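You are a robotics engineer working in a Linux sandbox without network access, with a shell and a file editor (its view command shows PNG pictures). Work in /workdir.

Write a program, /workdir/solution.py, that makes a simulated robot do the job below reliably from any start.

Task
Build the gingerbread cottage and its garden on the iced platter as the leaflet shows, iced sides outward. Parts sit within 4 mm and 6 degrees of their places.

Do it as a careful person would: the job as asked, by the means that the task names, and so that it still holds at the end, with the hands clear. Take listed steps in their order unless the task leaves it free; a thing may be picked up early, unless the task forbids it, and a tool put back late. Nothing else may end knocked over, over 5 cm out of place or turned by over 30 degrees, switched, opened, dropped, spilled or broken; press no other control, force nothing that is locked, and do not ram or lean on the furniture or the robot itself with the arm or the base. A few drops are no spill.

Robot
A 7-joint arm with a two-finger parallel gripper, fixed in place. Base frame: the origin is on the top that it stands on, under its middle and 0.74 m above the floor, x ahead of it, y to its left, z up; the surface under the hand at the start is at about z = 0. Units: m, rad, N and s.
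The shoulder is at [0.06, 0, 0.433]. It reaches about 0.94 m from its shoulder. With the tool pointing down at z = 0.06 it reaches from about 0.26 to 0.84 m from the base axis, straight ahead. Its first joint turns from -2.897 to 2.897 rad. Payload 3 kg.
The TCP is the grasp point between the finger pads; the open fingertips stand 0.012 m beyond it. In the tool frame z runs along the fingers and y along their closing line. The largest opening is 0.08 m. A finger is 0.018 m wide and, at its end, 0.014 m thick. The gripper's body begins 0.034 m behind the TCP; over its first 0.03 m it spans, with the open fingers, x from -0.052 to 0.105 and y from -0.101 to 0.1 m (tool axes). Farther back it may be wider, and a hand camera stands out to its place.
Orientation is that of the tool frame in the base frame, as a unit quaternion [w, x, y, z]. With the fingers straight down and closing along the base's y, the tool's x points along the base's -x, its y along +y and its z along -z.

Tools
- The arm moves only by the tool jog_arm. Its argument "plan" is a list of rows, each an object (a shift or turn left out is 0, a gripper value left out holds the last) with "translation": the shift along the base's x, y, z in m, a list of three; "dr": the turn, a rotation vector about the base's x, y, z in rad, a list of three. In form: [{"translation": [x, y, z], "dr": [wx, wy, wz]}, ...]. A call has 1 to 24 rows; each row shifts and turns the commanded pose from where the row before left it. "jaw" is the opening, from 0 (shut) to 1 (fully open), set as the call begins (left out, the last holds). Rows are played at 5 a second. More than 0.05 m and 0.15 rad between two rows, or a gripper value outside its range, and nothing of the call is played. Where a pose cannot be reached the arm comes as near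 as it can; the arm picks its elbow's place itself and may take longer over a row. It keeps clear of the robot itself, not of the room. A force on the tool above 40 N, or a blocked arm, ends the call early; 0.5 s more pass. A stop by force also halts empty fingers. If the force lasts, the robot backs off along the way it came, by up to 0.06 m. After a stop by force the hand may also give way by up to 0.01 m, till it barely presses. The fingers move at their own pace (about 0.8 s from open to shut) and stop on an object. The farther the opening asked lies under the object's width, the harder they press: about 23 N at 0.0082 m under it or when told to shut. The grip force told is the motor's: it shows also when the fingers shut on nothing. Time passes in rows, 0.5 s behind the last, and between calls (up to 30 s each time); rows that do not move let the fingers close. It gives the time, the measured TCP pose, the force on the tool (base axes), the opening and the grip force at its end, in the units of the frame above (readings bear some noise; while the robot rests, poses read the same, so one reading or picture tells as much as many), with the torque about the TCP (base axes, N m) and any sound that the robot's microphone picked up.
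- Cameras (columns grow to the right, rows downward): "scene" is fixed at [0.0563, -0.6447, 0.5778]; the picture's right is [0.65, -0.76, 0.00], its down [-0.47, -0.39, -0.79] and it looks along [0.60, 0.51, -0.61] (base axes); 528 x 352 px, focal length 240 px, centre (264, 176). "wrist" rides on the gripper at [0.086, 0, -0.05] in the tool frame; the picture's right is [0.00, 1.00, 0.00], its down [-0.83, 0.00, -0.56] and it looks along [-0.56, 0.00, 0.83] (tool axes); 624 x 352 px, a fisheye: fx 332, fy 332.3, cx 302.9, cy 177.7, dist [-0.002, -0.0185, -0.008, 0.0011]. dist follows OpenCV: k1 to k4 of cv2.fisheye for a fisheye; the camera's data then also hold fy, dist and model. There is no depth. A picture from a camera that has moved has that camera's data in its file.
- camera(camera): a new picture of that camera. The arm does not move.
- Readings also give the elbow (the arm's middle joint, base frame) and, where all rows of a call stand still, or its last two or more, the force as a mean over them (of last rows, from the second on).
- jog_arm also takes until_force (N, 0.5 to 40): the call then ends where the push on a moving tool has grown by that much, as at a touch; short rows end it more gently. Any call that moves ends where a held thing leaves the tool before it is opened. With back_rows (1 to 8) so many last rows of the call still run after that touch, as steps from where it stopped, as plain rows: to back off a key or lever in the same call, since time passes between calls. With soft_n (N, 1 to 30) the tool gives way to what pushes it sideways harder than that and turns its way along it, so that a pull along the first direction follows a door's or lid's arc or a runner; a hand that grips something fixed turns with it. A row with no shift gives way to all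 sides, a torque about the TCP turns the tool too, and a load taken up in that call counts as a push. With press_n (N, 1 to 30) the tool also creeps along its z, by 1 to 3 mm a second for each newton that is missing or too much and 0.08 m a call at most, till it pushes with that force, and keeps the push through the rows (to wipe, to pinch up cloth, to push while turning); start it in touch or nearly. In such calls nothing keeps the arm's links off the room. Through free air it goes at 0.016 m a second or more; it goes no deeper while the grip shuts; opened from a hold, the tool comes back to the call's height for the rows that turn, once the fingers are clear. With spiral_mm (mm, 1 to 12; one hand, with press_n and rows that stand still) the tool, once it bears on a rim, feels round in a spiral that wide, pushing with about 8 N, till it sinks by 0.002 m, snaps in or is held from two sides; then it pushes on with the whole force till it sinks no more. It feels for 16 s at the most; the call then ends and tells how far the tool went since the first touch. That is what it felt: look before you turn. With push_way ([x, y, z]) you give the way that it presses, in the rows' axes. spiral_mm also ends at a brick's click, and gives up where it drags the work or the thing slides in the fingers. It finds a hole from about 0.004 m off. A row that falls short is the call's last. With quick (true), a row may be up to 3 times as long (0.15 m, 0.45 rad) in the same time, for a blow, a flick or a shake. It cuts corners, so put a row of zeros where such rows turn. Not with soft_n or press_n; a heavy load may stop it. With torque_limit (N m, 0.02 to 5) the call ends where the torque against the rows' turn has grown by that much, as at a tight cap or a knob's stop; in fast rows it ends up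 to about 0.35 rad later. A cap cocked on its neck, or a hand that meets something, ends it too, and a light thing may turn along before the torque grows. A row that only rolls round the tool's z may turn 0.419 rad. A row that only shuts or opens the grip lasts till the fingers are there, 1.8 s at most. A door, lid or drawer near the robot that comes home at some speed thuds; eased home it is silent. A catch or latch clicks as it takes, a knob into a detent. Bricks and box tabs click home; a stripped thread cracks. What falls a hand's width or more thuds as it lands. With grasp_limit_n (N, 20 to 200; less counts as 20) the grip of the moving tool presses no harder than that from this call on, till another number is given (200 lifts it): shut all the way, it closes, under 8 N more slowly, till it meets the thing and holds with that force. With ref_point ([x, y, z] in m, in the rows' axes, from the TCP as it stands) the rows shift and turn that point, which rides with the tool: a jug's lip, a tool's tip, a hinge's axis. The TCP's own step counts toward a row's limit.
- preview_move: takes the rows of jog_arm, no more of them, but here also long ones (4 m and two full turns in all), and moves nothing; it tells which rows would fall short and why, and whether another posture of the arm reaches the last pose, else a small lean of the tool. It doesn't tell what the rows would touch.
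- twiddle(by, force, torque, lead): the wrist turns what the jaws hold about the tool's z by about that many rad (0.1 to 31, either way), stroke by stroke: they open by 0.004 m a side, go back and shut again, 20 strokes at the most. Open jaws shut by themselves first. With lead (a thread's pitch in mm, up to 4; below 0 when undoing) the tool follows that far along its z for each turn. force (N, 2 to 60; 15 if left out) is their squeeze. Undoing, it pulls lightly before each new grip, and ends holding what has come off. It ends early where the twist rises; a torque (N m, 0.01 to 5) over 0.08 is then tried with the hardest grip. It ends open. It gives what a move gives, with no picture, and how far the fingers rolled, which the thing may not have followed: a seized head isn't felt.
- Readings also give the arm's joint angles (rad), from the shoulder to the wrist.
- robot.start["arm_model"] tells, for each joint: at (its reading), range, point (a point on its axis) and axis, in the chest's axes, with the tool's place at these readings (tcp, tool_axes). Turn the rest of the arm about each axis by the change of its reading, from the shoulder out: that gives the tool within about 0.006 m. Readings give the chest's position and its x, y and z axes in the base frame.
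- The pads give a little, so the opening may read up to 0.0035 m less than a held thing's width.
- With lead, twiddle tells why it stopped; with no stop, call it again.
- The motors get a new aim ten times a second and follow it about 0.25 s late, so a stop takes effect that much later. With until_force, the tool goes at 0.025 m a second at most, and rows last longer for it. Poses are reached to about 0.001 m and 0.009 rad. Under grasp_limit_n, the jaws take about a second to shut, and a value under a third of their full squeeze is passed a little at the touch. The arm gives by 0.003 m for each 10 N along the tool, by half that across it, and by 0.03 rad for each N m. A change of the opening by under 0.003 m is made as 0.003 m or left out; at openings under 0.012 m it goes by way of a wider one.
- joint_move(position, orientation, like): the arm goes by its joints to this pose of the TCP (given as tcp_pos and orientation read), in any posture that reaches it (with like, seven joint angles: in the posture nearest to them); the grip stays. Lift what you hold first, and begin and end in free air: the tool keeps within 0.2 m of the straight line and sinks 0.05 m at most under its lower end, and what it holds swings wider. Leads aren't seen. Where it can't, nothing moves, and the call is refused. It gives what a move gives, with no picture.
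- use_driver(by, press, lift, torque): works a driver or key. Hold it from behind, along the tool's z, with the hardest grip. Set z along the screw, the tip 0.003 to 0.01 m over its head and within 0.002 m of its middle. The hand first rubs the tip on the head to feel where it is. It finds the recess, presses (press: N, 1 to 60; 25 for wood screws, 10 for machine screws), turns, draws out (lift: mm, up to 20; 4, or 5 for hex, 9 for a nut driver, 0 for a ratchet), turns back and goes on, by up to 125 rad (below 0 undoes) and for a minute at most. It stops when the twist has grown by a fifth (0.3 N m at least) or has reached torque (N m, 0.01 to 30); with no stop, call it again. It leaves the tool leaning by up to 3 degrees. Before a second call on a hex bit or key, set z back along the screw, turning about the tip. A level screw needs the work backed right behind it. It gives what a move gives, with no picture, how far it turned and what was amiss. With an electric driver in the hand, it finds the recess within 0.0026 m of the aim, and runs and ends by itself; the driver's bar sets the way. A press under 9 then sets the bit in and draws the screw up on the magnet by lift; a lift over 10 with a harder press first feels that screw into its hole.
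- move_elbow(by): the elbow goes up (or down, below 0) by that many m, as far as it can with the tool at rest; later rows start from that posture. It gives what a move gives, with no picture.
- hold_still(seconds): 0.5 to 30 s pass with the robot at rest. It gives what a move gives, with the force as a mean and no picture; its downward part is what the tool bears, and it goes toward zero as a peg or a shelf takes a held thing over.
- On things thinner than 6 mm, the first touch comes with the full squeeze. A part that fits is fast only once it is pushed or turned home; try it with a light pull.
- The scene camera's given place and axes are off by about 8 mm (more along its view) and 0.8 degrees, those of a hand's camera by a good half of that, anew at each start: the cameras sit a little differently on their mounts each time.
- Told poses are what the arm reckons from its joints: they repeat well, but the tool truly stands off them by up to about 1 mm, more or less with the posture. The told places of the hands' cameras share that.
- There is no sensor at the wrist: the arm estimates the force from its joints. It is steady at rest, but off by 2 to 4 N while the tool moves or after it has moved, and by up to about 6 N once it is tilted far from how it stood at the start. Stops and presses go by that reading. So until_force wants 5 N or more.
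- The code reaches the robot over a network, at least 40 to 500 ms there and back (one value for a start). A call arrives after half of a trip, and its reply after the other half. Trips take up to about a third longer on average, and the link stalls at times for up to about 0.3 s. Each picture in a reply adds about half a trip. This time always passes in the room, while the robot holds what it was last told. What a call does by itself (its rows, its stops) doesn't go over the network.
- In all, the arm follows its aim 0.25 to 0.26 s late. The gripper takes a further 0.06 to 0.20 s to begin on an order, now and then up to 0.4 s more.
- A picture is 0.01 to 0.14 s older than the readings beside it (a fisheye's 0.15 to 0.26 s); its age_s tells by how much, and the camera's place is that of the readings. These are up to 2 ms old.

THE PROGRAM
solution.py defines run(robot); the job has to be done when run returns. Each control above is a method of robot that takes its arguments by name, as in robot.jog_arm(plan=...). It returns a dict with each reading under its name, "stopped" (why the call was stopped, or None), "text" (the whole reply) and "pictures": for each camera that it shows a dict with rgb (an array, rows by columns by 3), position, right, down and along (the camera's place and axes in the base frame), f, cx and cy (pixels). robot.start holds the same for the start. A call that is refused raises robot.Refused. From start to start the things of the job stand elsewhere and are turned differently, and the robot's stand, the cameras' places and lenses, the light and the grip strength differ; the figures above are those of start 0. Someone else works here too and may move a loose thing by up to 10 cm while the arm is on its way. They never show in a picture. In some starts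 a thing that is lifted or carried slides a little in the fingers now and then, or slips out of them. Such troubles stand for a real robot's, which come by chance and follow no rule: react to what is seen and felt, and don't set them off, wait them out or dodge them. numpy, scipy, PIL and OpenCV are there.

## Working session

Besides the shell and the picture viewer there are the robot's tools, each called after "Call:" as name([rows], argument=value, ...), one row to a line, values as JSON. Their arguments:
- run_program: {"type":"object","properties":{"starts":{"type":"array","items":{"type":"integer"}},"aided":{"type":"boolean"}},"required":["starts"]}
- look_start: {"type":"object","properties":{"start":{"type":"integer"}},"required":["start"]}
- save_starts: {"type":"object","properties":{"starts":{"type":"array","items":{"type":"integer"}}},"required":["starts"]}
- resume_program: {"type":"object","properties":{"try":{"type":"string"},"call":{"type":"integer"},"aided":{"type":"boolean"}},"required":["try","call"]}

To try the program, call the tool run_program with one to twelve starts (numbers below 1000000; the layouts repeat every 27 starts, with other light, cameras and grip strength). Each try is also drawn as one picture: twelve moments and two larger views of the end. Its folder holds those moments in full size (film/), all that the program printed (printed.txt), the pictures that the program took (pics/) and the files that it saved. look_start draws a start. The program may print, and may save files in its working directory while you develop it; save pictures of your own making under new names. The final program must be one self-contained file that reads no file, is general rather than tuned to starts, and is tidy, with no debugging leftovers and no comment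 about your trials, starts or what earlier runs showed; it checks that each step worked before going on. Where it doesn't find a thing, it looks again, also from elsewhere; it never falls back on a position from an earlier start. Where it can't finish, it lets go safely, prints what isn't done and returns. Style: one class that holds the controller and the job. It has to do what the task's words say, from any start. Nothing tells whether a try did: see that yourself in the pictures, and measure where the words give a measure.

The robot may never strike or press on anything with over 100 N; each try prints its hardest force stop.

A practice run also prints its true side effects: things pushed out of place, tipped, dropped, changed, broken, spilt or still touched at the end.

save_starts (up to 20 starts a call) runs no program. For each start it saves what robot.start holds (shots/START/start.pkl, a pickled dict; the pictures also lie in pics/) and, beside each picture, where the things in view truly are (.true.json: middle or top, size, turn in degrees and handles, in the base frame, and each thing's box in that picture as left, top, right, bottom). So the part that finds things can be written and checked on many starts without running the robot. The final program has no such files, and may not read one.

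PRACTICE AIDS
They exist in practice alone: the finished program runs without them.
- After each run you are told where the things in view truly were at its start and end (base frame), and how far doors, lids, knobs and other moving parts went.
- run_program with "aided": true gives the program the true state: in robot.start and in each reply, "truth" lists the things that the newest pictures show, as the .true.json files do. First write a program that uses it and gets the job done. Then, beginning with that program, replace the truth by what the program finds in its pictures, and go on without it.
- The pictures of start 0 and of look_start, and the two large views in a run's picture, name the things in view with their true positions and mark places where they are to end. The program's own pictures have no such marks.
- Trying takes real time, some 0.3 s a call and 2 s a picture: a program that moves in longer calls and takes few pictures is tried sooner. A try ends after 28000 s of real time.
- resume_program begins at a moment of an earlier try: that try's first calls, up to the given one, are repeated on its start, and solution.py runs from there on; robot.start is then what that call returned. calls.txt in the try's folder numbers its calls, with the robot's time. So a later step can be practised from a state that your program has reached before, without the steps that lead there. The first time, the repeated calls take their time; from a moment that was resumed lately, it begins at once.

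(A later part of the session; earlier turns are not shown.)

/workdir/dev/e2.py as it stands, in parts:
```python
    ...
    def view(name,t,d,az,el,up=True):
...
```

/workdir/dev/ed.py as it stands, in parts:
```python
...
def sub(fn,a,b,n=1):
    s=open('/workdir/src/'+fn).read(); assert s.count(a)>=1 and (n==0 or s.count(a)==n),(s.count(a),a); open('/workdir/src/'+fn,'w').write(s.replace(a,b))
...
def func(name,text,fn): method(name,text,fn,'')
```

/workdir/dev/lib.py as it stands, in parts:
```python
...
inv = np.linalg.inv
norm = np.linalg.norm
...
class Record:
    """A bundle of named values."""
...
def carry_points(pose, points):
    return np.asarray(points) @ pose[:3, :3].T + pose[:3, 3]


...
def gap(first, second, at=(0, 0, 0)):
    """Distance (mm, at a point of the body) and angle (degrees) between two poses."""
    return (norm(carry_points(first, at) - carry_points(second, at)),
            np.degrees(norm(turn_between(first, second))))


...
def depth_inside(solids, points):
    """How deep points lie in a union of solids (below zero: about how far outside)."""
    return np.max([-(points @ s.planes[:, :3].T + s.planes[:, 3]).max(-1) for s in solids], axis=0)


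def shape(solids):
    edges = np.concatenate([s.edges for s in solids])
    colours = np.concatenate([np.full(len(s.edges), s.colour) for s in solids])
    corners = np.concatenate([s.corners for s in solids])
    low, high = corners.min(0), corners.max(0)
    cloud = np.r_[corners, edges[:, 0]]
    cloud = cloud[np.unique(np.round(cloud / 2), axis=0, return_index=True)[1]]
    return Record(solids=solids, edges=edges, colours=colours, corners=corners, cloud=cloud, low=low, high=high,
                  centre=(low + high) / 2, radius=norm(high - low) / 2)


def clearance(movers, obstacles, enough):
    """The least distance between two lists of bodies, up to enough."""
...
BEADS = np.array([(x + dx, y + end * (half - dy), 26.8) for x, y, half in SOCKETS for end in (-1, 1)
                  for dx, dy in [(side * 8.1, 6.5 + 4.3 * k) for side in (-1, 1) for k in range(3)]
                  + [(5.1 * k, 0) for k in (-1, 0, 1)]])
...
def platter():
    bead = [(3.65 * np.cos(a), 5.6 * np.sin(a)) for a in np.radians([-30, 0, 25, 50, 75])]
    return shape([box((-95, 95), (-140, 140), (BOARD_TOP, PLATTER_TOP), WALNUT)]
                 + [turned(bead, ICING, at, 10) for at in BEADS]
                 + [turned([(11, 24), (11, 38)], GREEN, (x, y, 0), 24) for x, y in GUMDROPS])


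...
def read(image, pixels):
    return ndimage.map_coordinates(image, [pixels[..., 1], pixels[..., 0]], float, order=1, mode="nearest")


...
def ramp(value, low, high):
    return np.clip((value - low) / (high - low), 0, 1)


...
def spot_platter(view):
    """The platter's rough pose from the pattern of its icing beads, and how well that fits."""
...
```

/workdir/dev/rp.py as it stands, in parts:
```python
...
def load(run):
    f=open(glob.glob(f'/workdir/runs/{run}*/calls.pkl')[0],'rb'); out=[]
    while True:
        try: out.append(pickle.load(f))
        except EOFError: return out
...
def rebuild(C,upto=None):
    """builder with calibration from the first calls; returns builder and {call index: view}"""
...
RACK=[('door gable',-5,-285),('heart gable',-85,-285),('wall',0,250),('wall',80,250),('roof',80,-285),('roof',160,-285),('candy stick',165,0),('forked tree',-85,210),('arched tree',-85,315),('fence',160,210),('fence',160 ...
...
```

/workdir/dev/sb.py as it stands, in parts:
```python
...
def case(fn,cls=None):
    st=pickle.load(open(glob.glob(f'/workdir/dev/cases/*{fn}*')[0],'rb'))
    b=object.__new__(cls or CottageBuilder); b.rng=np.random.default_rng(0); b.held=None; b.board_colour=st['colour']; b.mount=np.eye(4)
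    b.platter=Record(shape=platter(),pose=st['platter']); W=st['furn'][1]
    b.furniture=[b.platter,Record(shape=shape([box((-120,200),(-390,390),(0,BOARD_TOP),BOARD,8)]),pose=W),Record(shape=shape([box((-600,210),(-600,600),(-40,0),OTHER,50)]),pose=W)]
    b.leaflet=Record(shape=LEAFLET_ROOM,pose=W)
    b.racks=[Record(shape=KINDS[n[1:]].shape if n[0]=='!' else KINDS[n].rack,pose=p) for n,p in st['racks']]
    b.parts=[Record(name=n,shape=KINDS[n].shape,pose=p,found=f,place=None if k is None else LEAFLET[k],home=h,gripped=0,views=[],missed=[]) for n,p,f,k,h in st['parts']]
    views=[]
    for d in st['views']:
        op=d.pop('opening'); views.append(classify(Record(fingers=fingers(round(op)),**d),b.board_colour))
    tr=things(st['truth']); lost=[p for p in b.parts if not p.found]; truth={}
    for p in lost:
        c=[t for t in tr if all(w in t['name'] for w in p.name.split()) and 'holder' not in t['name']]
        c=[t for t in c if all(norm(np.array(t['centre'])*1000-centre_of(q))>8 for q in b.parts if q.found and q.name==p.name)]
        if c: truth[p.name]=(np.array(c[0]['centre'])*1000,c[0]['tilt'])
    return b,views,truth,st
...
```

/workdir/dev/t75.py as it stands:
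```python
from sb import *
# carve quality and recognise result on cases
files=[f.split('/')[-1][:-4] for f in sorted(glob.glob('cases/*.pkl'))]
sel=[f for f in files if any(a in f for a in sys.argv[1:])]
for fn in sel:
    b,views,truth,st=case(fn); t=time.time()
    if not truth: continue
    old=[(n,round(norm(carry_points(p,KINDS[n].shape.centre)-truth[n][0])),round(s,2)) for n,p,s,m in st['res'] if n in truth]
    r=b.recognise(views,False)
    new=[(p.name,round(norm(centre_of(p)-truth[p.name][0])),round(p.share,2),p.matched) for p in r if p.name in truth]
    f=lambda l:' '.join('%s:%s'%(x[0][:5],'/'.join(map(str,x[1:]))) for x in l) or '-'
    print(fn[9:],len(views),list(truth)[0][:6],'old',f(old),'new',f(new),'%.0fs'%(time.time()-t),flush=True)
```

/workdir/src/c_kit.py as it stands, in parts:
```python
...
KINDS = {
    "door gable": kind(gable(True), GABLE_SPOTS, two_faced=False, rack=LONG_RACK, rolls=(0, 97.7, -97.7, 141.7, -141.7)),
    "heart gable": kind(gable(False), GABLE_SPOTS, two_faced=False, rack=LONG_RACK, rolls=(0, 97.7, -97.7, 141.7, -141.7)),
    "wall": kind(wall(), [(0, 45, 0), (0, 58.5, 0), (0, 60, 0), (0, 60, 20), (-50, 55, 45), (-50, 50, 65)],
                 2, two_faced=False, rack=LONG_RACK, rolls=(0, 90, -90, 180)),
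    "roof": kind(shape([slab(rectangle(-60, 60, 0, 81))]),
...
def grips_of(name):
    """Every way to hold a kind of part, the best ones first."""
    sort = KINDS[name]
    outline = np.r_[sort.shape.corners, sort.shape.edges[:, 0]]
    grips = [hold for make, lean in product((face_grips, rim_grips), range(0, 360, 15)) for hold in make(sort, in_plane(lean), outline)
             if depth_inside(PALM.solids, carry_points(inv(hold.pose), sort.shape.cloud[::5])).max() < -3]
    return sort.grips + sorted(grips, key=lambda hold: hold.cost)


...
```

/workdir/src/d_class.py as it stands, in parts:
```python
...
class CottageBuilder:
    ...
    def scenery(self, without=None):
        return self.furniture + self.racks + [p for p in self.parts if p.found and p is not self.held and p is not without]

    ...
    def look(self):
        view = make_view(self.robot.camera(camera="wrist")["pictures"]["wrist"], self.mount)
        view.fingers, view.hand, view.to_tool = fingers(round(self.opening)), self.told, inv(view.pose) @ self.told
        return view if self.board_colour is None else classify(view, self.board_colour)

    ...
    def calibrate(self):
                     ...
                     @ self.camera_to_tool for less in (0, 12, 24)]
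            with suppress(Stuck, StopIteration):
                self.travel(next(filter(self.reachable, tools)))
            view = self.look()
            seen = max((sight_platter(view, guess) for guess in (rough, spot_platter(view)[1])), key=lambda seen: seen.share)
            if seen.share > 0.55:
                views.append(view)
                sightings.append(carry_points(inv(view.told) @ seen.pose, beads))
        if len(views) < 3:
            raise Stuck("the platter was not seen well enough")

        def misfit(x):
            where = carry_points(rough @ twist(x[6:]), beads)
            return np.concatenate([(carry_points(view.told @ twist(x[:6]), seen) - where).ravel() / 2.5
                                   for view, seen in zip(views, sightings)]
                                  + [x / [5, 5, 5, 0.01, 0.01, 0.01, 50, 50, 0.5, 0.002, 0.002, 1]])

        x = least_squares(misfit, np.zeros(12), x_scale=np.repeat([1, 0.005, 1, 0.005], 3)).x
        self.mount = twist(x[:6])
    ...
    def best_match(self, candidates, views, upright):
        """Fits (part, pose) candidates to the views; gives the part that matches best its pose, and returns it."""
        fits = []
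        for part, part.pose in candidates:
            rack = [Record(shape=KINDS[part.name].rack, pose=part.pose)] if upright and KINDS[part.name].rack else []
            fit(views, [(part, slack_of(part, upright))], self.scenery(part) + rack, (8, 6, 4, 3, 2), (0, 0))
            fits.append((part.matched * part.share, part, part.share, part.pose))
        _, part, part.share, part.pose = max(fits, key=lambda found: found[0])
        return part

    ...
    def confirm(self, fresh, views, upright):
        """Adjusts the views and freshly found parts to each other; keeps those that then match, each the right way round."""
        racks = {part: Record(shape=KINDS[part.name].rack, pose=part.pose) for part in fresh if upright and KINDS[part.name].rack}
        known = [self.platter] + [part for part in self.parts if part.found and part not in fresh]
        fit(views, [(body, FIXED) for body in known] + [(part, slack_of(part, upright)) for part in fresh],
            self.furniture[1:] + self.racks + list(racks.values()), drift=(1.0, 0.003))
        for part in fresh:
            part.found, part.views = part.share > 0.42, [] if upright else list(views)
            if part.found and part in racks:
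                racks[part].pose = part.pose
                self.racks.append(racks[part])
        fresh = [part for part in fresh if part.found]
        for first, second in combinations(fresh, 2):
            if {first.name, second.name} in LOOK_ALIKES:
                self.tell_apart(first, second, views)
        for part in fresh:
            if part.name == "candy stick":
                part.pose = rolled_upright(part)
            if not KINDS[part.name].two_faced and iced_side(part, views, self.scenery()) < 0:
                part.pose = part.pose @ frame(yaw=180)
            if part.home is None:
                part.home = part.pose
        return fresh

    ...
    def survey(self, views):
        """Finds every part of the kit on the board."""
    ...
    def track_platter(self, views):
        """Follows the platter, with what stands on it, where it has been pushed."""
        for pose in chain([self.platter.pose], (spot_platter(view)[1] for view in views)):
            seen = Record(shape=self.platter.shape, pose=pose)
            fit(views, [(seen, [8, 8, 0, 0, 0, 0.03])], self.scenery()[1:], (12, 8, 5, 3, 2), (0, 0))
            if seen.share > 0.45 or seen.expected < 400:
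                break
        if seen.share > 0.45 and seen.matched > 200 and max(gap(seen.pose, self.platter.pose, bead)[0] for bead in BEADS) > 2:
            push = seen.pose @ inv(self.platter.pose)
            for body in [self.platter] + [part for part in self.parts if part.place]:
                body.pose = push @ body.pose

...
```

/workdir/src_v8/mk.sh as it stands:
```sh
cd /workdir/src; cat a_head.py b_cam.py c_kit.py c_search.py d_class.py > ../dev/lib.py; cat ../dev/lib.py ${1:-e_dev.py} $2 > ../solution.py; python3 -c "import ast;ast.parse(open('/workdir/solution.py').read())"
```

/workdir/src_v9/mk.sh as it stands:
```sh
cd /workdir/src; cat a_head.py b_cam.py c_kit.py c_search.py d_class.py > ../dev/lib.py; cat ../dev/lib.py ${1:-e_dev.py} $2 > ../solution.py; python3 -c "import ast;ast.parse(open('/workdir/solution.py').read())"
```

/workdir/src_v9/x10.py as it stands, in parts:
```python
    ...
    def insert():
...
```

View /tmp/216_1050.png

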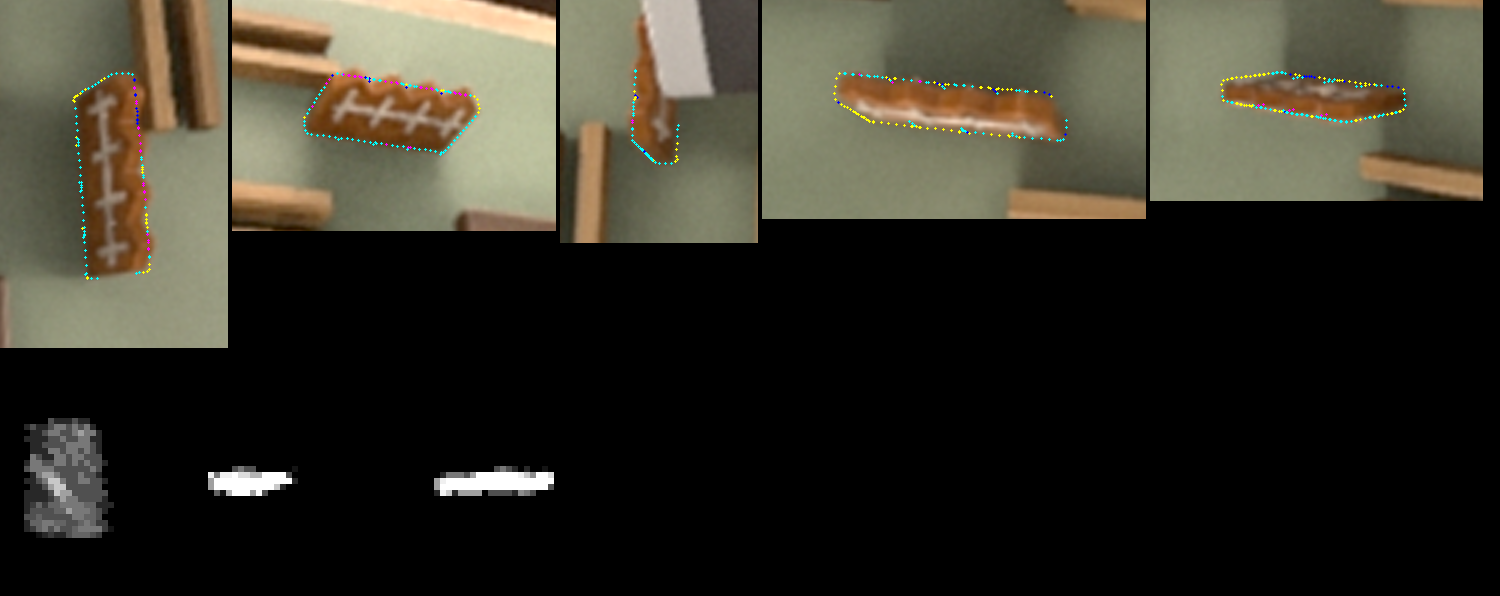

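```bash
cd /workdir/dev; pkill -f t75.py; cat > /tmp/e.py <<'E'
import sys; sys.path.insert(0,'/workdir/dev')
from ed import *
func('shape','''
def shape(solids):
    """A union of solids; an edge that several of them share counts once."""
    bare = [s.edges[depth_inside(solids[:k], s.edges[:, 0]) < -0.05] if k else s.edges for k, s in enumerate(solids)]
    colours = np.concatenate([np.full(len(edges), s.colour) for s, edges in zip(solids, bare)])
    corners = np.concatenate([s.corners for s in solids])
    low, high = corners.min(0), corners.max(0)
    cloud = np.concatenate([corners] + [s.edges[:, 0] for s in solids])
    cloud = cloud[np.unique(np.round(cloud / 2), axis=0, return_index=True)[1]]
    return Record(solids=solids, edges=np.concatenate(bare), colours=colours, corners=corners, cloud=cloud, low=low, high=high,
                  centre=(low + high) / 2, radius=norm(high - low) / 2)
''','a_head.py')
sub('d_class.py','''            fits.append((part.matched * part.share, part, part.share, part.pose))
        _, part, part.share, part.pose = max(fits, key=lambda found: found[0])
''','''            sunk = -clearance([part], self.scenery(part), 0)
            fits.append((part.matched * part.share * (1 - ramp(sunk, 2, 12)), part, part.matched, part.share, part.pose))
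        _, part, part.matched, part.share, part.pose = max(fits, key=lambda found: found[0])
''')
sub('d_class.py','''        """Follows the platter, with what stands on it, where it has been pushed."""
''','''        """Follows the platter, with what stands on it, where it has been pushed."""
        views = [view for view in views if norm((view.pose - self.platter.pose)[:2, 3]) < 200]
''')
sub('d_class.py','''        if seen.share > 0.45 and seen.matched > 200 and max(gap(seen.pose, self.platter.pose, bead)[0] for bead in BEADS) > 2:''',
'''        if seen.share > 0.45 and seen.matched > 400 and max(gap(seen.pose, self.platter.pose, bead)[0] for bead in BEADS) > 2:''')
sub('d_class.py','''        for pose in chain([self.platter.pose], (spot_platter(view)[1] for view in views)):''','''        if len(views) < 3:
            return
        for pose in chain([self.platter.pose], (spot_platter(view)[1] for view in views)):''')
sub('c_kit.py','outline = np.r_[sort.shape.corners, sort.shape.edges[:, 0]]','outline = np.concatenate([sort.shape.corners] + [s.edges[:, 0] for s in sort.shape.solids])')
E
python3 /tmp/e.py; sh ../src/mk.sh; time python3 -c "
exec(open('lib.py').read())
import time; t=time.time(); p=platter(); print(len(p.edges),time.time()-t,[(n,len(k.shape.edges),sum(len(s.edges) for s in k.shape.solids)) for n,k in KINDS.items()])"; (OMP_NUM_THREADS=1 python3 t75.py 216_0107 216_0823 216_0775 216_09 216_10  218_06 238_0[4-9] 238_05 238_06 238_07 > c1.txt 2>&1 &);  OMP_NUM_THREADS=1 python3 t75.py 216_0665 223_04 223_05 223_0807 223_0822 223_0886 223_0901 223_1010 218_0386 218_0178 218_0078 238_00 238_01 | cut -c1-100; sleep 45; cut -c1-100 c1.txt
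```

```text
8088 0.2167198657989502 [('door gable', 1599, 2577), ('heart gable', 1459, 2155), ('wall', 1020, 1508), ('roof', 664, 664), ('candy stick', 1200, 1200), ('forked tree', 1040, 1490), ('arched tree', 1056, 1494), ('fence', 650, 1048), ('yellow lollipop', 480, 512), ('pink lollipop', 480, 512)]
216_0665 5 roof old roof:0/0.81 new roof:0/0.81/519 5s
218_0078 5 door g old door :2/0.74 new door :2/0.75/613 4s
218_0178 5 heart  old - new heart:1/0.88/610 5s
218_0386 5 wall old wall:27/0.52 new wall:1/0.81/854 6s
223_0417 5 wall old - new wall:2/0.66/681 6s
223_0432 5 wall old - new wall:2/0.66/674 6s
223_0448 5 wall old wall:2/0.59 new wall:2/0.54/346 5s
223_0461 10 wall old - new wall:2/0.63/1021 8s
223_0488 5 wall old - new - 4s
223_0503 5 wall old - new wall:52/0.6/125 5s
223_0534 5 forked old forke:3/0.77 new forke:3/0.8/401 6s
223_0550 10 forked old forke:3/0.77 new forke:3/0.8/838 9s
223_0807 5 fence old fence:1/0.75 new - 5s
223_0822 10 fence old fence:163/0.67 new fence:1/0.7/699 8s
223_0886 5 yellow old yello:1/0.9 new yello:1/0.94/346 5s
223_0901 10 yellow old yello:1/0.91 new yello:1/0.93/717 8s
223_1010 5 pink l old pink :1/0.94 new pink :1/0.96/375 5s
238_0049 5 door g old door :1/0.85 new door :1/0.85/999 5s
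238_0063 10 door g old door :1/0.86 new door :1/0.86/1994 7s
238_0123 5 heart  old heart:2/0.79 new heart:2/0.79/762 5s
238_0134 10 heart  old heart:1/0.8 new heart:2/0.79/1508 8s
216_0107 5 door g old - new door :1/0.69/570 6s
216_0775 5 roof old - new roof:0/0.67/336 5s
216_0823 5 roof old - new - 4s
216_0905 5 forked old forke:1/0.8 new forke:1/0.79/668 5s
216_0918 10 forked old forke:1/0.8 new forke:1/0.8/1346 8s
216_0947 5 fence old fence:1/0.73 new fence:1/0.69/302 5s
216_0963 10 fence old fence:1/0.71 new fence:1/0.67/589 8s
216_1020 5 fence old fence:1/0.77 new fence:2/0.82/315 5s
216_1034 10 fence old - new fence:2/0.81/640 7s
216_1050 5 fence old fence:7/0.77 new fence:2/0.79/245 5s
216_1066 10 fence old - new fence:2/0.8/590 7s
216_1082 5 fence old fence:1/0.8 new fence:1/0.8/227 5s
216_1098 10 fence old - new fence:1/0.78/461 8s
218_0622 5 candy  old candy:0/0.9 new candy:0/0.87/468 6s
218_0636 10 candy  old - new candy:1/0.89/993 8s
218_0652 5 candy  old candy:1/0.91 new candy:1/0.91/499 6s
218_0666 10 candy  old candy:1/0.93 new candy:1/0.93/1027 9s
238_0546 5 fence old fence:1/0.79 new fence:1/0.77/390 5s
238_0561 10 fence old - new fence:1/0.76/747 8s
238_0576 5 fence old - new fence:2/0.83/386 5s
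238_0591 5 fence old fence:2/0.8 new fence:2/0.81/287 5s
238_0606 10 fence old fence:1/0.78 new fence:1/0.76/604 8s
238_0665 5 fence old fence:1/0.82 new fence:1/0.83/359 6s
238_0683 10 fence old fence:1/0.82 new fence:1/0.84/760 9s
238_0712 5 fence old fence:1/0.86 new fence:1/0.87/347 5s
238_0727 10 fence old - new fence:1/0.87/708 9s
real	0m0.633s
user	0m0.808s
sys	0m0.028s
```

```bash
cd /workdir/dev; cat > /tmp/e.py <<'E'
import sys; sys.path.insert(0,'/workdir/dev')
from ed import *
sub('d_class.py','part.found, part.views = part.share > 0.42, [] if upright else list(views)','part.found, part.views = (part.share > 0.42, []) if upright else (part.share > 0.5, list(views))')
E
python3 /tmp/e.py; sh ../src/mk.sh; cat > t79.py <<'E'
# survey on recorded runs
from rp import *
for run in sys.argv[1:]:
    f=open(glob.glob(f'/workdir/runs/{run}*/calls.pkl')[0],'rb'); C=[pickle.load(f) for _ in range(100)]
    b=rebuild(C); t=time.time(); b.look_from=lambda *a:b.look()
    b.survey(b.cal); W=b.platter.pose
    err=[min((norm(carry_points(inv(W),p.pose[:3,3])[:2]-(x,y)) for m,x,y in RACK if m==p.name)) if p.found else 99 for p in b.parts]
    print(run,b.st['k'],'err',np.round(max(err),1),'share',np.round(min(getattr(p,'share',0) for p in b.parts),2),'face',[int(np.sign(p.pose[:3,0]@W[:3,0])) for p in b.parts[:6]],round(time.time()-t),flush=True)
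E
(OMP_NUM_THREADS=1 python3 t79.py 037_start200 037_start201 037_start202 037_start203 037_start204 037_start205 > c1.txt 2>&1 &) ; OMP_NUM_THREADS=1 python3 t79.py 037_start206 037_start207 037_start208 037_start209 037_start211 037_start217; sleep 20; cat c1.txt
```

```text
037_start206 16 err 0.6 share 0.55 face [1, 1, 1, 1, 1, 1] 24
037_start207 16 err 0.8 share 0.64 face [1, 1, 1, 1, 1, 1] 24
037_start208 16 err 0.6 share 0.65 face [1, 1, 1, 1, 1, 1] 27
037_start209 16 err 0.8 share 0.52 face [1, 1, 1, 1, 1, 1] 25
037_start211 16 err 0.6 share 0.68 face [1, 1, 1, 1, 1, 1] 24
037_start217 16 err 0.8 share 0.66 face [1, 1, 1, 1, 1, 1] 26
037_start200 16 err 0.7 share 0.67 face [1, 1, 1, 1, 1, 1] 25
037_start201 16 err 0.8 share 0.64 face [1, 1, 1, 1, 1, 1] 25
037_start202 16 err 0.9 share 0.55 face [1, 1, 1, 1, 1, 1] 27
037_start203 16 err 0.7 share 0.69 face [1, 1, 1, 1, 1, 1] 25
037_start204 16 err 0.7 share 0.65 face [1, 1, 1, 1, 1, 1] 25
037_start205 16 err 0.6 share 0.68 face [1, 1, 1, 1, 1, 1] 25
```

Call:
run_program(starts=[300,301,302,304,306,307,308,310,311,312,319,321], aided=true)

```text
start 300: the program ran to its end; ended at 989 s after 522 calls; force stops 0; side effects: none; picture: runs/042_start300/film.png
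truly, at the start (base frame, m): gingerbread door gable middle [0.515, -0.1, 0.071], turned 90.0 degrees; gingerbread heart gable middle [0.435, -0.1, 0.071], turned 90.0 degrees; gingerbread wall middle [0.52, 0.435, 0.045], turned 90.0 degrees; gingerbread wall middle [0.6, 0.435, 0.045], turned 90.0 degrees; gingerbread roof middle [0.6, -0.1, 0.053], turned 90.0 degrees; gingerbread roof middle [0.68, -0.1, 0.053], turned 90.0 degrees; striped candy stick middle [0.685, 0.185, 0.027], turned 179.0 degrees; forked gingerbread tree middle [0.435, 0.395, 0.056], turned 90.0 degrees; arched gingerbread tree middle [0.435, 0.5, 0.056], turned 90.0 degrees; gingerbread fence middle [0.68, 0.395, 0.031], turned 90.0 degrees; gingerbread fence middle [0.68, 0.5, 0.031], turned 90.0 degrees; yellow flower lollipop middle [0.52, 0.545, 0.046], turned 90.0 degrees; pink flower lollipop middle [0.6, 0.545, 0.046], turned 90.0 degrees; gingerbread cottage leaflet middle [0.277, 0.251, 0.133], turned 90.0 degrees; yellow t-shirt middle [0.042, 0.345, 0.032], its own corners (two of the hem, then the upper outer ends) [[0.103, 0.348, 0.002], [0.049, 0.342, 0.001], [0.008, 0.446, 0.001], [0.092, 0.267, 0.001]], the middle of its top edge [-0.041, 0.354, 0.003], 19% lying open; folded green t-shirt middle [0.055, 0.67, 0.031], turned -89.0 degrees
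truly, at the end (base frame, m): gingerbread door gable middle [0.533, 0.14, 0.083], turned 90.0 degrees; gingerbread heart gable middle [0.457, 0.14, 0.083], turned -90.0 degrees; gingerbread wall middle [0.495, 0.181, 0.057], turned -180.0 degrees; gingerbread roof middle [0.496, 0.108, 0.115], turned 0.0 degrees; gingerbread roof middle [0.496, 0.172, 0.115], turned -180.0 degrees; striped candy stick middle [0.494, 0.14, 0.149], turned 90.0 degrees; forked gingerbread tree middle [0.479, 0.285, 0.068], turned -90.0 degrees; arched gingerbread tree middle [0.479, 0.285, 0.068], turned 0.0 degrees; gingerbread fence middle [0.593, 0.19, 0.043], turned -90.0 degrees; gingerbread fence middle [0.592, 0.09, 0.043], turned 90.0 degrees; yellow flower lollipop middle [0.58, 0.261, 0.058], turned -90.0 degrees; pink flower lollipop middle [0.56, 0.305, 0.058], turned 90.0 degrees; iced platter middle [0.52, 0.185, 0.025], turned 90.0 degrees; green pastry board middle [0.56, 0.185, 0.014], turned 90.0 degrees; gingerbread cottage leaflet middle [0.277, 0.251, 0.133], turned 90.0 degrees

start 301: the simulator could not run this start; take another

start 302: the program ran to its end; ended at 1228 s after 641 calls; force stops 0; side effects: gc flower1 broken; picture: runs/042_start302/film.png
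truly, at the start (base frame, m): gingerbread door gable middle [0.293, -0.294, 0.071], turned 45.0 degrees; gingerbread heart gable middle [0.237, -0.237, 0.071], turned 45.0 degrees; gingerbread wall middle [0.675, 0.081, 0.045], turned 45.0 degrees; gingerbread wall middle [0.732, 0.025, 0.045], turned 45.0 degrees; gingerbread roof middle [0.353, -0.354, 0.053], turned 45.0 degrees; gingerbread roof middle [0.41, -0.41, 0.053], turned 45.0 degrees; striped candy stick middle [0.615, -0.212, 0.027], turned 134.0 degrees; forked gingerbread tree middle [0.587, 0.113, 0.056], turned 45.0 degrees; arched gingerbread tree middle [0.661, 0.187, 0.056], turned 45.0 degrees; gingerbread fence middle [0.76, -0.06, 0.031], turned 45.0 degrees; gingerbread fence middle [0.834, 0.014, 0.031], turned 45.0 degrees; yellow flower lollipop middle [0.753, 0.159, 0.046], turned 45.0 degrees; iced platter middle [0.498, -0.096, 0.025], turned 45.0 degrees; green pastry board middle [0.527, -0.124, 0.014], turned 45.0 degrees; gingerbread cottage leaflet middle [0.349, 0.106, 0.133], turned 47.0 degrees
truly, at the end (base frame, m): gingerbread door gable middle [0.476, -0.137, 0.083], turned 45.0 degrees; gingerbread heart gable middle [0.422, -0.084, 0.083], turned -135.0 degrees; gingerbread wall middle [0.478, -0.082, 0.057], turned 135.0 degrees; gingerbread wall middle [0.421, -0.139, 0.057], turned -45.0 degrees; gingerbread roof middle [0.427, -0.133, 0.115], turned -45.0 degrees; gingerbread roof middle [0.472, -0.088, 0.115], turned 135.0 degrees; striped candy stick middle [0.45, -0.111, 0.149], turned 45.0 degrees; forked gingerbread tree middle [0.541, 0.004, 0.068], turned -135.0 degrees; arched gingerbread tree middle [0.541, 0.003, 0.068], turned 135.0 degrees; gingerbread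 fence middle [0.554, -0.145, 0.043], turned -135.0 degrees; gingerbread fence middle [0.483, -0.214, 0.043], turned 45.0 degrees; yellow flower lollipop middle [0.595, -0.085, 0.058], turned 45.0 degrees; pink flower lollipop middle [0.612, -0.039, 0.058], turned 45.0 degrees; iced platter middle [0.499, -0.096, 0.025], turned 45.0 degrees; green pastry board middle [0.527, -0.124, 0.014], turned 45.0 degrees; gingerbread cottage leaflet middle [0.349, 0.106, 0.133], turned 47.0 degrees

start 304: the program ran to its end; ended at 1500 s after 651 calls; force stops 0; side effects: none; picture: runs/042_start304/film.png
truly, at the start (base frame, m): gingerbread door gable middle [0.415, 0.05, 0.071], turned 90.0 degrees; gingerbread heart gable middle [0.335, 0.05, 0.071], turned 90.0 degrees; gingerbread wall middle [0.42, 0.585, 0.045], turned 90.0 degrees; gingerbread wall middle [0.5, 0.585, 0.045], turned 90.0 degrees; gingerbread roof middle [0.5, 0.05, 0.053], turned 90.0 degrees; gingerbread roof middle [0.58, 0.05, 0.053], turned 90.0 degrees; striped candy stick middle [0.585, 0.335, 0.027], turned 179.0 degrees; forked gingerbread tree middle [0.335, 0.545, 0.056], turned 90.0 degrees; arched gingerbread tree middle [0.335, 0.65, 0.056], turned 90.0 degrees; gingerbread fence middle [0.58, 0.545, 0.031], turned 90.0 degrees; gingerbread fence middle [0.58, 0.65, 0.031], turned 90.0 degrees; yellow flower lollipop middle [0.42, 0.695, 0.046], turned 90.0 degrees; pink flower lollipop middle [0.5, 0.695, 0.046], turned 90.0 degrees; gingerbread cottage leaflet middle [0.145, 0.401, 0.133], turned 87.0 degrees; iced platter middle [0.42, 0.335, 0.025], turned 90.0 degrees; green pastry board middle [0.46, 0.335, 0.014], turned 90.0 degrees
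truly, at the end (base frame, m): gingerbread door gable middle [0.433, 0.29, 0.083], turned 90.0 degrees; gingerbread heart gable middle [0.357, 0.29, 0.083], turned -90.0 degrees; gingerbread wall middle [0.395, 0.33, 0.057], turned -180.0 degrees; gingerbread wall middle [0.396, 0.25, 0.057], turned 0.0 degrees; gingerbread roof middle [0.395, 0.258, 0.115], turned 0.0 degrees; gingerbread roof middle [0.396, 0.322, 0.115], turned -180.0 degrees; striped candy stick middle [0.395, 0.29, 0.149], turned 90.0 degrees; forked gingerbread tree middle [0.379, 0.435, 0.068], turned -90.0 degrees; arched gingerbread tree middle [0.379, 0.435, 0.068], turned 0.0 degrees; gingerbread fence middle [0.493, 0.34, 0.043], turned -89.0 degrees; gingerbread fence middle [0.494, 0.24, 0.043], turned 90.0 degrees; yellow flower lollipop middle [0.48, 0.41, 0.058], turned 90.0 degrees; pink flower lollipop middle [0.46, 0.452, 0.058], turned -90.0 degrees; iced platter middle [0.42, 0.335, 0.025], turned 90.0 degrees; green pastry board middle [0.46, 0.335, 0.014], turned 90.0 degrees; gingerbread cottage leaflet middle [0.145, 0.401, 0.133], turned 87.0 degrees

start 306: the program ran to its end; ended at 1139 s after 589 calls; force stops 0; side effects: none; picture: runs/042_start306/film.png
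truly, at the start (base frame, m): gingerbread door gable middle [0.465, 0.0, 0.071], turned 90.0 degrees; gingerbread heart gable middle [0.385, 0.0, 0.071], turned 90.0 degrees; gingerbread wall middle [0.47, 0.535, 0.045], turned 90.0 degrees; gingerbread wall middle [0.55, 0.535, 0.045], turned 90.0 degrees; gingerbread roof middle [0.55, 0.0, 0.053], turned 90.0 degrees; gingerbread roof middle [0.63, 0.0, 0.053], turned 90.0 degrees; striped candy stick middle [0.635, 0.285, 0.027], turned 179.0 degrees; forked gingerbread tree middle [0.385, 0.495, 0.056], turned 90.0 degrees; arched gingerbread tree middle [0.385, 0.6, 0.056], turned 90.0 degrees; gingerbread fence middle [0.63, 0.495, 0.031], turned 90.0 degrees; gingerbread fence middle [0.63, 0.6, 0.031], turned 90.0 degrees; yellow flower lollipop middle [0.47, 0.645, 0.046], turned 90.0 degrees; pink flower lollipop middle [0.55, 0.645, 0.046], turned 90.0 degrees; gingerbread cottage leaflet middle [0.225, 0.223, 0.133], turned 91.0 degrees; yellow t-shirt middle [-0.008, 0.445, 0.032], its own corners (two of the hem, then the upper outer ends) [[0.053, 0.448, 0.002], [-0.001, 0.442, 0.001], [-0.042, 0.546, 0.001], [0.042, 0.367, 0.001]], the middle of its top edge [-0.091, 0.454, 0.003], 19% lying open; iced platter middle [0.47, 0.285, 0.025], turned 90.0 degrees
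truly, at the end (base frame, m): gingerbread door gable middle [0.483, 0.239, 0.083], turned 90.0 degrees; gingerbread heart gable middle [0.407, 0.24, 0.083], turned -90.0 degrees; gingerbread wall middle [0.445, 0.279, 0.057], turned 180.0 degrees; gingerbread wall middle [0.445, 0.2, 0.057], turned -1.0 degrees; gingerbread roof middle [0.444, 0.208, 0.115], turned 0.0 degrees; gingerbread roof middle [0.445, 0.272, 0.115], turned 180.0 degrees; striped candy stick middle [0.444, 0.24, 0.149], turned 90.0 degrees; forked gingerbread tree middle [0.429, 0.385, 0.068], turned 90.0 degrees; arched gingerbread tree middle [0.429, 0.385, 0.068], turned 0.0 degrees; gingerbread fence middle [0.542, 0.29, 0.043], turned -90.0 degrees; gingerbread fence middle [0.544, 0.19, 0.043], turned -90.0 degrees; yellow flower lollipop middle [0.53, 0.36, 0.058], turned 89.0 degrees; pink flower lollipop middle [0.51, 0.404, 0.058], turned 90.0 degrees; iced platter middle [0.47, 0.285, 0.025], turned 90.0 degrees; green pastry board middle [0.51, 0.285, 0.014], turned 90.0 degrees; gingerbread cottage leaflet middle [0.225, 0.223, 0.133], turned 91.0 degrees

start 307: the program ran to its end; ended at 1048 s after 513 calls; force stops 0; side effects: gc flower0 broken; picture: runs/042_start307/film.png
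truly, at the start (base frame, m): gingerbread door gable middle [0.515, -0.05, 0.071], turned 90.0 degrees; gingerbread heart gable middle [0.435, -0.05, 0.071], turned 90.0 degrees; gingerbread wall middle [0.52, 0.485, 0.045], turned 90.0 degrees; gingerbread wall middle [0.6, 0.485, 0.045], turned 90.0 degrees; gingerbread roof middle [0.6, -0.05, 0.053], turned 90.0 degrees; gingerbread roof middle [0.68, -0.05, 0.053], turned 90.0 degrees; striped candy stick middle [0.685, 0.235, 0.027], turned 179.0 degrees; forked gingerbread tree middle [0.435, 0.445, 0.056], turned 90.0 degrees; arched gingerbread tree middle [0.435, 0.55, 0.056], turned 90.0 degrees; gingerbread fence middle [0.68, 0.445, 0.031], turned 90.0 degrees; gingerbread fence middle [0.68, 0.55, 0.031], turned 90.0 degrees; yellow flower lollipop middle [0.52, 0.595, 0.046], turned 90.0 degrees; pink flower lollipop middle [0.6, 0.595, 0.046], turned 90.0 degrees; gingerbread cottage leaflet middle [0.261, 0.221, 0.133], turned 89.0 degrees; iced platter middle [0.52, 0.235, 0.025], turned 90.0 degrees; green pastry board middle [0.56, 0.235, 0.014], turned 90.0 degrees
truly, at the end (base frame, m): gingerbread door gable middle [0.532, 0.19, 0.083], turned 90.0 degrees; gingerbread heart gable middle [0.457, 0.19, 0.083], turned -90.0 degrees; gingerbread wall middle [0.494, 0.23, 0.057], turned 180.0 degrees; gingerbread wall middle [0.494, 0.15, 0.057], turned 0.0 degrees; gingerbread roof middle [0.494, 0.158, 0.115], turned 0.0 degrees; gingerbread roof middle [0.495, 0.222, 0.115], turned 180.0 degrees; striped candy stick middle [0.495, 0.19, 0.149], turned -90.0 degrees; forked gingerbread tree middle [0.479, 0.335, 0.068], turned 90.0 degrees; arched gingerbread tree middle [0.478, 0.335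, 0.068], turned 180.0 degrees; gingerbread fence middle [0.592, 0.239, 0.043], turned -90.0 degrees; gingerbread fence middle [0.592, 0.139, 0.043], turned 90.0 degrees; yellow flower lollipop middle [0.556, 0.482, 0.02], turned 54.0 degrees; pink flower lollipop middle [0.6, 0.595, 0.046], turned 90.0 degrees; iced platter middle [0.52, 0.235, 0.025], turned 90.0 degrees; gingerbread cottage leaflet middle [0.261, 0.221, 0.133], turned 89.0 degrees; green pastry board middle [0.56, 0.235, 0.014], turned 90.0 degrees
Stopped: no grip takes the yellow lollipop to its place
Not in place: yellow lollipop, pink lollipop

start 308: the program ran to its end; ended at 1075 s after 564 calls; force stops 0; side effects: none; picture: runs/042_start308/film.png
truly, at the start (base frame, m): gingerbread door gable middle [0.515, -0.1, 0.071], turned 90.0 degrees; gingerbread heart gable middle [0.435, -0.1, 0.071], turned 90.0 degrees; gingerbread wall middle [0.52, 0.435, 0.045], turned 90.0 degrees; gingerbread wall middle [0.6, 0.435, 0.045], turned 90.0 degrees; gingerbread roof middle [0.6, -0.1, 0.053], turned 90.0 degrees; gingerbread roof middle [0.68, -0.1, 0.053], turned 90.0 degrees; striped candy stick middle [0.685, 0.185, 0.027], turned 179.0 degrees; forked gingerbread tree middle [0.435, 0.395, 0.056], turned 90.0 degrees; arched gingerbread tree middle [0.435, 0.5, 0.056], turned 90.0 degrees; gingerbread fence middle [0.68, 0.395, 0.031], turned 90.0 degrees; gingerbread fence middle [0.68, 0.5, 0.031], turned 90.0 degrees; yellow flower lollipop middle [0.52, 0.545, 0.046], turned 90.0 degrees; pink flower lollipop middle [0.6, 0.545, 0.046], turned 90.0 degrees; iced platter middle [0.52, 0.185, 0.025], turned 90.0 degrees; green pastry board middle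 [0.56, 0.185, 0.014], turned 90.0 degrees; gingerbread cottage leaflet middle [0.244, 0.232, 0.133], turned 92.0 degrees
truly, at the end (base frame, m): gingerbread door gable middle [0.533, 0.14, 0.083], turned 90.0 degrees; gingerbread heart gable middle [0.457, 0.14, 0.083], turned -90.0 degrees; gingerbread wall middle [0.496, 0.18, 0.057], turned -180.0 degrees; gingerbread wall middle [0.495, 0.1, 0.057], turned 1.0 degrees; gingerbread roof middle [0.496, 0.108, 0.115], turned 0.0 degrees; gingerbread roof middle [0.496, 0.172, 0.115], turned -180.0 degrees; striped candy stick middle [0.495, 0.14, 0.149], turned -90.0 degrees; forked gingerbread tree middle [0.479, 0.285, 0.068], turned 90.0 degrees; arched gingerbread tree middle [0.479, 0.285, 0.068], turned 0.0 degrees; gingerbread fence middle [0.593, 0.191, 0.043], turned -90.0 degrees; gingerbread fence middle [0.593, 0.09, 0.043], turned 90.0 degrees; yellow flower lollipop middle [0.58, 0.261, 0.058], turned 90.0 degrees; pink flower lollipop middle [0.56, 0.304, 0.058], turned 90.0 degrees; iced platter middle [0.52, 0.185, 0.025], turned 90.0 degrees; green pastry board middle [0.56, 0.185, 0.014], turned 90.0 degrees; gingerbread cottage leaflet middle [0.244, 0.232, 0.133], turned 92.0 degrees

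start 310: the program ran to its end; ended at 1420 s after 681 calls; force stops 0; side effects: none; picture: runs/042_start310/film.png
truly, at the start (base frame, m): gingerbread door gable middle [0.515, -0.1, 0.071], turned 90.0 degrees; gingerbread heart gable middle [0.435, -0.1, 0.071], turned 90.0 degrees; gingerbread wall middle [0.52, 0.435, 0.045], turned 90.0 degrees; gingerbread wall middle [0.6, 0.435, 0.045], turned 90.0 degrees; gingerbread roof middle [0.6, -0.1, 0.053], turned 90.0 degrees; gingerbread roof middle [0.68, -0.1, 0.053], turned 90.0 degrees; striped candy stick middle [0.685, 0.185, 0.027], turned 179.0 degrees; forked gingerbread tree middle [0.435, 0.395, 0.056], turned 90.0 degrees; arched gingerbread tree middle [0.435, 0.5, 0.056], turned 90.0 degrees; gingerbread fence middle [0.68, 0.395, 0.031], turned 90.0 degrees; gingerbread fence middle [0.68, 0.5, 0.031], turned 90.0 degrees; yellow flower lollipop middle [0.52, 0.545, 0.046], turned 90.0 degrees; pink flower lollipop middle [0.6, 0.545, 0.046], turned 90.0 degrees; iced platter middle [0.52, 0.185, 0.025], turned 90.0 degrees; gingerbread cottage leaflet middle [0.264, 0.172, 0.133], turned 94.0 degrees; green pastry board middle [0.56, 0.185, 0.014], turned 90.0 degrees
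truly, at the end (base frame, m): gingerbread door gable middle [0.533, 0.14, 0.083], turned 90.0 degrees; gingerbread heart gable middle [0.457, 0.14, 0.083], turned -90.0 degrees; gingerbread wall middle [0.496, 0.179, 0.057], turned 180.0 degrees; gingerbread wall middle [0.496, 0.1, 0.057], turned 0.0 degrees; gingerbread roof middle [0.496, 0.108, 0.115], turned 0.0 degrees; gingerbread roof middle [0.495, 0.172, 0.115], turned -180.0 degrees; striped candy stick middle [0.496, 0.14, 0.149], turned 90.0 degrees; forked gingerbread tree middle [0.479, 0.285, 0.068], turned -90.0 degrees; arched gingerbread tree middle [0.479, 0.285, 0.068], turned 0.0 degrees; gingerbread fence middle [0.593, 0.19, 0.043], turned -90.0 degrees; gingerbread fence middle [0.593, 0.091, 0.043], turned 90.0 degrees; yellow flower lollipop middle [0.58, 0.261, 0.058], turned 90.0 degrees; pink flower lollipop middle [0.56, 0.304, 0.058], turned 90.0 degrees; iced platter middle [0.52, 0.185, 0.025], turned 90.0 degrees; green pastry board middle [0.56, 0.185, 0.014], turned 90.0 degrees; gingerbread cottage leaflet middle [0.264, 0.172, 0.133], turned 94.0 degrees

start 311: the program ran to its end; ended at 1269 s after 579 calls; force stops 0; side effects: gc flower1 broken; picture: runs/042_start311/film.png
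truly, at the start (base frame, m): gingerbread door gable middle [0.515, -0.05, 0.071], turned 90.0 degrees; gingerbread heart gable middle [0.435, -0.05, 0.071], turned 90.0 degrees; gingerbread wall middle [0.52, 0.485, 0.045], turned 90.0 degrees; gingerbread wall middle [0.6, 0.485, 0.045], turned 90.0 degrees; gingerbread roof middle [0.6, -0.05, 0.053], turned 90.0 degrees; gingerbread roof middle [0.68, -0.05, 0.053], turned 90.0 degrees; striped candy stick middle [0.685, 0.235, 0.027], turned 179.0 degrees; forked gingerbread tree middle [0.435, 0.445, 0.056], turned 90.0 degrees; arched gingerbread tree middle [0.435, 0.55, 0.056], turned 90.0 degrees; gingerbread fence middle [0.68, 0.445, 0.031], turned 90.0 degrees; gingerbread fence middle [0.68, 0.55, 0.031], turned 90.0 degrees; yellow flower lollipop middle [0.52, 0.595, 0.046], turned 90.0 degrees; pink flower lollipop middle [0.6, 0.595, 0.046], turned 90.0 degrees; iced platter middle [0.52, 0.235, 0.025], turned 90.0 degrees; green pastry board middle [0.56, 0.235, 0.014], turned 90.0 degrees; gingerbread cottage leaflet middle [0.248, 0.228, 0.133], turned 93.0 degrees
truly, at the end (base frame, m): gingerbread door gable middle [0.533, 0.19, 0.083], turned 90.0 degrees; gingerbread heart gable middle [0.457, 0.191, 0.083], turned -90.0 degrees; gingerbread wall middle [0.495, 0.231, 0.057], turned -180.0 degrees; gingerbread wall middle [0.494, 0.151, 0.057], turned 0.0 degrees; gingerbread roof middle [0.496, 0.158, 0.115], turned 0.0 degrees; gingerbread roof middle [0.496, 0.223, 0.115], turned 180.0 degrees; striped candy stick middle [0.496, 0.19, 0.149], turned 89.0 degrees; forked gingerbread tree middle [0.48, 0.335, 0.068], turned -90.0 degrees; arched gingerbread tree middle [0.48,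 0.335, 0.068], turned 180.0 degrees; gingerbread fence middle [0.593, 0.24, 0.043], turned -90.0 degrees; gingerbread fence middle [0.593, 0.14, 0.043], turned 90.0 degrees; yellow flower lollipop middle [0.58, 0.309, 0.058], turned -90.0 degrees; pink flower lollipop middle [0.56, 0.354, 0.058], turned 90.0 degrees; iced platter middle [0.52, 0.235, 0.025], turned 90.0 degrees; green pastry board middle [0.56, 0.235, 0.014], turned 90.0 degrees; gingerbread cottage leaflet middle [0.248, 0.228, 0.133], turned 93.0 degrees

start 312: the program ran to its end; ended at 515 s after 248 calls; force stops 0; side effects: none; picture: runs/042_start312/film.png
truly, at the start (base frame, m): gingerbread door gable middle [0.515, -0.1, 0.071], turned 90.0 degrees; gingerbread heart gable middle [0.435, -0.1, 0.071], turned 90.0 degrees; gingerbread wall middle [0.52, 0.435, 0.045], turned 90.0 degrees; gingerbread wall middle [0.6, 0.435, 0.045], turned 90.0 degrees; gingerbread roof middle [0.6, -0.1, 0.053], turned 90.0 degrees; gingerbread roof middle [0.68, -0.1, 0.053], turned 90.0 degrees; striped candy stick middle [0.685, 0.185, 0.027], turned 179.0 degrees; forked gingerbread tree middle [0.435, 0.395, 0.056], turned 90.0 degrees; arched gingerbread tree middle [0.435, 0.5, 0.056], turned 90.0 degrees; gingerbread fence middle [0.68, 0.395, 0.031], turned 90.0 degrees; gingerbread fence middle [0.68, 0.5, 0.031], turned 90.0 degrees; yellow flower lollipop middle [0.52, 0.545, 0.046], turned 90.0 degrees; pink flower lollipop middle [0.6, 0.545, 0.046], turned 90.0 degrees; iced platter middle [0.52, 0.185, 0.025], turned 90.0 degrees; green pastry board middle [0.56, 0.185, 0.014], turned 90.0 degrees
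truly, at the end (base frame, m): gingerbread door gable middle [0.533, 0.14, 0.083], turned 90.0 degrees; gingerbread heart gable middle [0.457, 0.14, 0.083], turned -90.0 degrees; gingerbread wall middle [0.495, 0.18, 0.057], turned -180.0 degrees; gingerbread wall middle [0.495, 0.1, 0.057], turned 0.0 degrees; gingerbread roof middle [0.495, 0.108, 0.115], turned 0.0 degrees; gingerbread roof middle [0.593, -0.009, 0.032], turned 123.0 degrees; striped candy stick middle [0.685, 0.185, 0.027], turned -180.0 degrees; forked gingerbread tree middle [0.435, 0.395, 0.056], turned 90.0 degrees; arched gingerbread tree middle [0.435, 0.5, 0.056], turned 90.0 degrees; gingerbread fence middle [0.68, 0.395, 0.031], turned 90.0 degrees; gingerbread fence middle [0.68, 0.5, 0.031], turned 90.0 degrees; yellow flower lollipop middle [0.52, 0.545, 0.046], turned 90.0 degrees; pink flower lollipop middle [0.6, 0.545, 0.046], turned 90.0 degrees; iced platter middle [0.52, 0.185, 0.025], turned 90.0 degrees; green pastry board middle [0.56, 0.185, 0.014], turned 90.0 degrees; gingerbread cottage leaflet middle [0.271, 0.313, 0.133], turned 87.0 degrees
Stopped: no grip takes the roof to its place
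Not in place: roof, candy stick, forked tree, arched tree, fence, fence, yellow lollipop, pink lollipop

start 319: the program ran to its end; ended at 1099 s after 576 calls; force stops 0; side effects: gc flower1 broken; picture: runs/042_start319/film.png
truly, at the start (base frame, m): gingerbread door gable middle [0.465, -0.05, 0.071], turned 90.0 degrees; gingerbread heart gable middle [0.385, -0.05, 0.071], turned 90.0 degrees; gingerbread wall middle [0.47, 0.485, 0.045], turned 90.0 degrees; gingerbread wall middle [0.55, 0.485, 0.045], turned 90.0 degrees; gingerbread roof middle [0.55, -0.05, 0.053], turned 90.0 degrees; gingerbread roof middle [0.63, -0.05, 0.053], turned 90.0 degrees; striped candy stick middle [0.635, 0.235, 0.027], turned 179.0 degrees; forked gingerbread tree middle [0.385, 0.445, 0.056], turned 90.0 degrees; arched gingerbread tree middle [0.385, 0.55, 0.056], turned 90.0 degrees; gingerbread fence middle [0.63, 0.445, 0.031], turned 90.0 degrees; gingerbread fence middle [0.63, 0.55, 0.031], turned 90.0 degrees; yellow flower lollipop middle [0.47, 0.595, 0.046], turned 90.0 degrees; pink flower lollipop middle [0.55, 0.595, 0.046], turned 90.0 degrees; iced platter middle [0.47, 0.235, 0.025], turned 90.0 degrees; green pastry board middle [0.51, 0.235, 0.014], turned 90.0 degrees; gingerbread cottage leaflet middle [0.222, 0.248, 0.133], turned 91.0 degrees
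truly, at the end (base frame, m): gingerbread door gable middle [0.484, 0.19, 0.083], turned 90.0 degrees; gingerbread heart gable middle [0.408, 0.189, 0.083], turned -90.0 degrees; gingerbread wall middle [0.445, 0.229, 0.057], turned -180.0 degrees; gingerbread wall middle [0.446, 0.149, 0.057], turned 0.0 degrees; gingerbread roof middle [0.446, 0.158, 0.115], turned 0.0 degrees; gingerbread roof middle [0.446, 0.221, 0.115], turned -180.0 degrees; striped candy stick middle [0.446, 0.189, 0.149], turned 90.0 degrees; forked gingerbread tree middle [0.43, 0.336, 0.068], turned -90.0 degrees; arched gingerbread tree middle [0.43, 0.334, 0.068], turned 180.0 degrees; gingerbread fence middle [0.543, 0.24, 0.043], turned -90.0 degrees; gingerbread fence middle [0.544, 0.139, 0.043], turned 90.0 degrees; yellow flower lollipop middle [0.53, 0.311, 0.058], turned -90.0 degrees; pink flower lollipop middle [0.51, 0.354, 0.058], turned 90.0 degrees; iced platter middle [0.47, 0.235, 0.025], turned 90.0 degrees; green pastry board middle [0.51, 0.235, 0.014], turned 90.0 degrees; gingerbread cottage leaflet middle [0.222, 0.248, 0.133], turned 91.0 degrees

start 321: the program ran to its end; ended at 1427 s after 713 calls; force stops 0; side effects: none; picture: runs/042_start321/film.png
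truly, at the start (base frame, m): gingerbread door gable middle [0.515, -0.05, 0.071], turned 90.0 degrees; gingerbread heart gable middle [0.435, -0.05, 0.071], turned 90.0 degrees; gingerbread wall middle [0.52, 0.485, 0.045], turned 90.0 degrees; gingerbread wall middle [0.6, 0.485, 0.045], turned 90.0 degrees; gingerbread roof middle [0.6, -0.05, 0.053], turned 90.0 degrees; gingerbread roof middle [0.68, -0.05, 0.053], turned 90.0 degrees; striped candy stick middle [0.685, 0.235, 0.027], turned 179.0 degrees; forked gingerbread tree middle [0.435, 0.445, 0.056], turned 90.0 degrees; arched gingerbread tree middle [0.435, 0.55, 0.056], turned 90.0 degrees; gingerbread fence middle [0.68, 0.445, 0.031], turned 90.0 degrees; gingerbread fence middle [0.68, 0.55, 0.031], turned 90.0 degrees; yellow flower lollipop middle [0.52, 0.595, 0.046], turned 90.0 degrees; gingerbread cottage leaflet middle [0.25, 0.239, 0.133], turned 94.0 degrees; yellow t-shirt middle [0.042, 0.395, 0.032], its own corners (two of the hem, then the upper outer ends) [[0.103, 0.398, 0.002], [0.049, 0.392, 0.001], [0.008, 0.496, 0.001], [0.092, 0.317, 0.001]], the middle of its top edge [-0.041, 0.404, 0.003], 19% lying open; iced platter middle [0.52, 0.235, 0.025], turned 90.0 degrees; green pastry board middle [0.56, 0.235, 0.014], turned 90.0 degrees
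truly, at the end (base frame, m): gingerbread door gable middle [0.534, 0.19, 0.083], turned 90.0 degrees; gingerbread heart gable middle [0.457, 0.19, 0.083], turned -90.0 degrees; gingerbread wall middle [0.496, 0.23, 0.057], turned 180.0 degrees; gingerbread wall middle [0.495, 0.15, 0.057], turned -1.0 degrees; gingerbread roof middle [0.495, 0.158, 0.116], turned 1.0 degrees; gingerbread roof middle [0.495, 0.221, 0.116], turned 180.0 degrees; striped candy stick middle [0.496, 0.19, 0.15], turned 85.0 degrees; forked gingerbread tree middle [0.481, 0.335, 0.068], turned -90.0 degrees; arched gingerbread tree middle [0.481, 0.335, 0.068], turned -1.0 degrees; gingerbread fence middle [0.593, 0.24, 0.043], turned -90.0 degrees; gingerbread fence middle [0.593, 0.139, 0.043], turned 90.0 degrees; yellow flower lollipop middle [0.581, 0.309, 0.058], turned -90.0 degrees; pink flower lollipop middle [0.561, 0.354, 0.058], turned -90.0 degrees; iced platter middle [0.52, 0.235, 0.025], turned 90.0 degrees; green pastry board middle [0.56, 0.235, 0.014], turned 90.0 degrees; gingerbread cottage leaflet middle [0.25, 0.239, 0.133], turned 94.0 degrees
```

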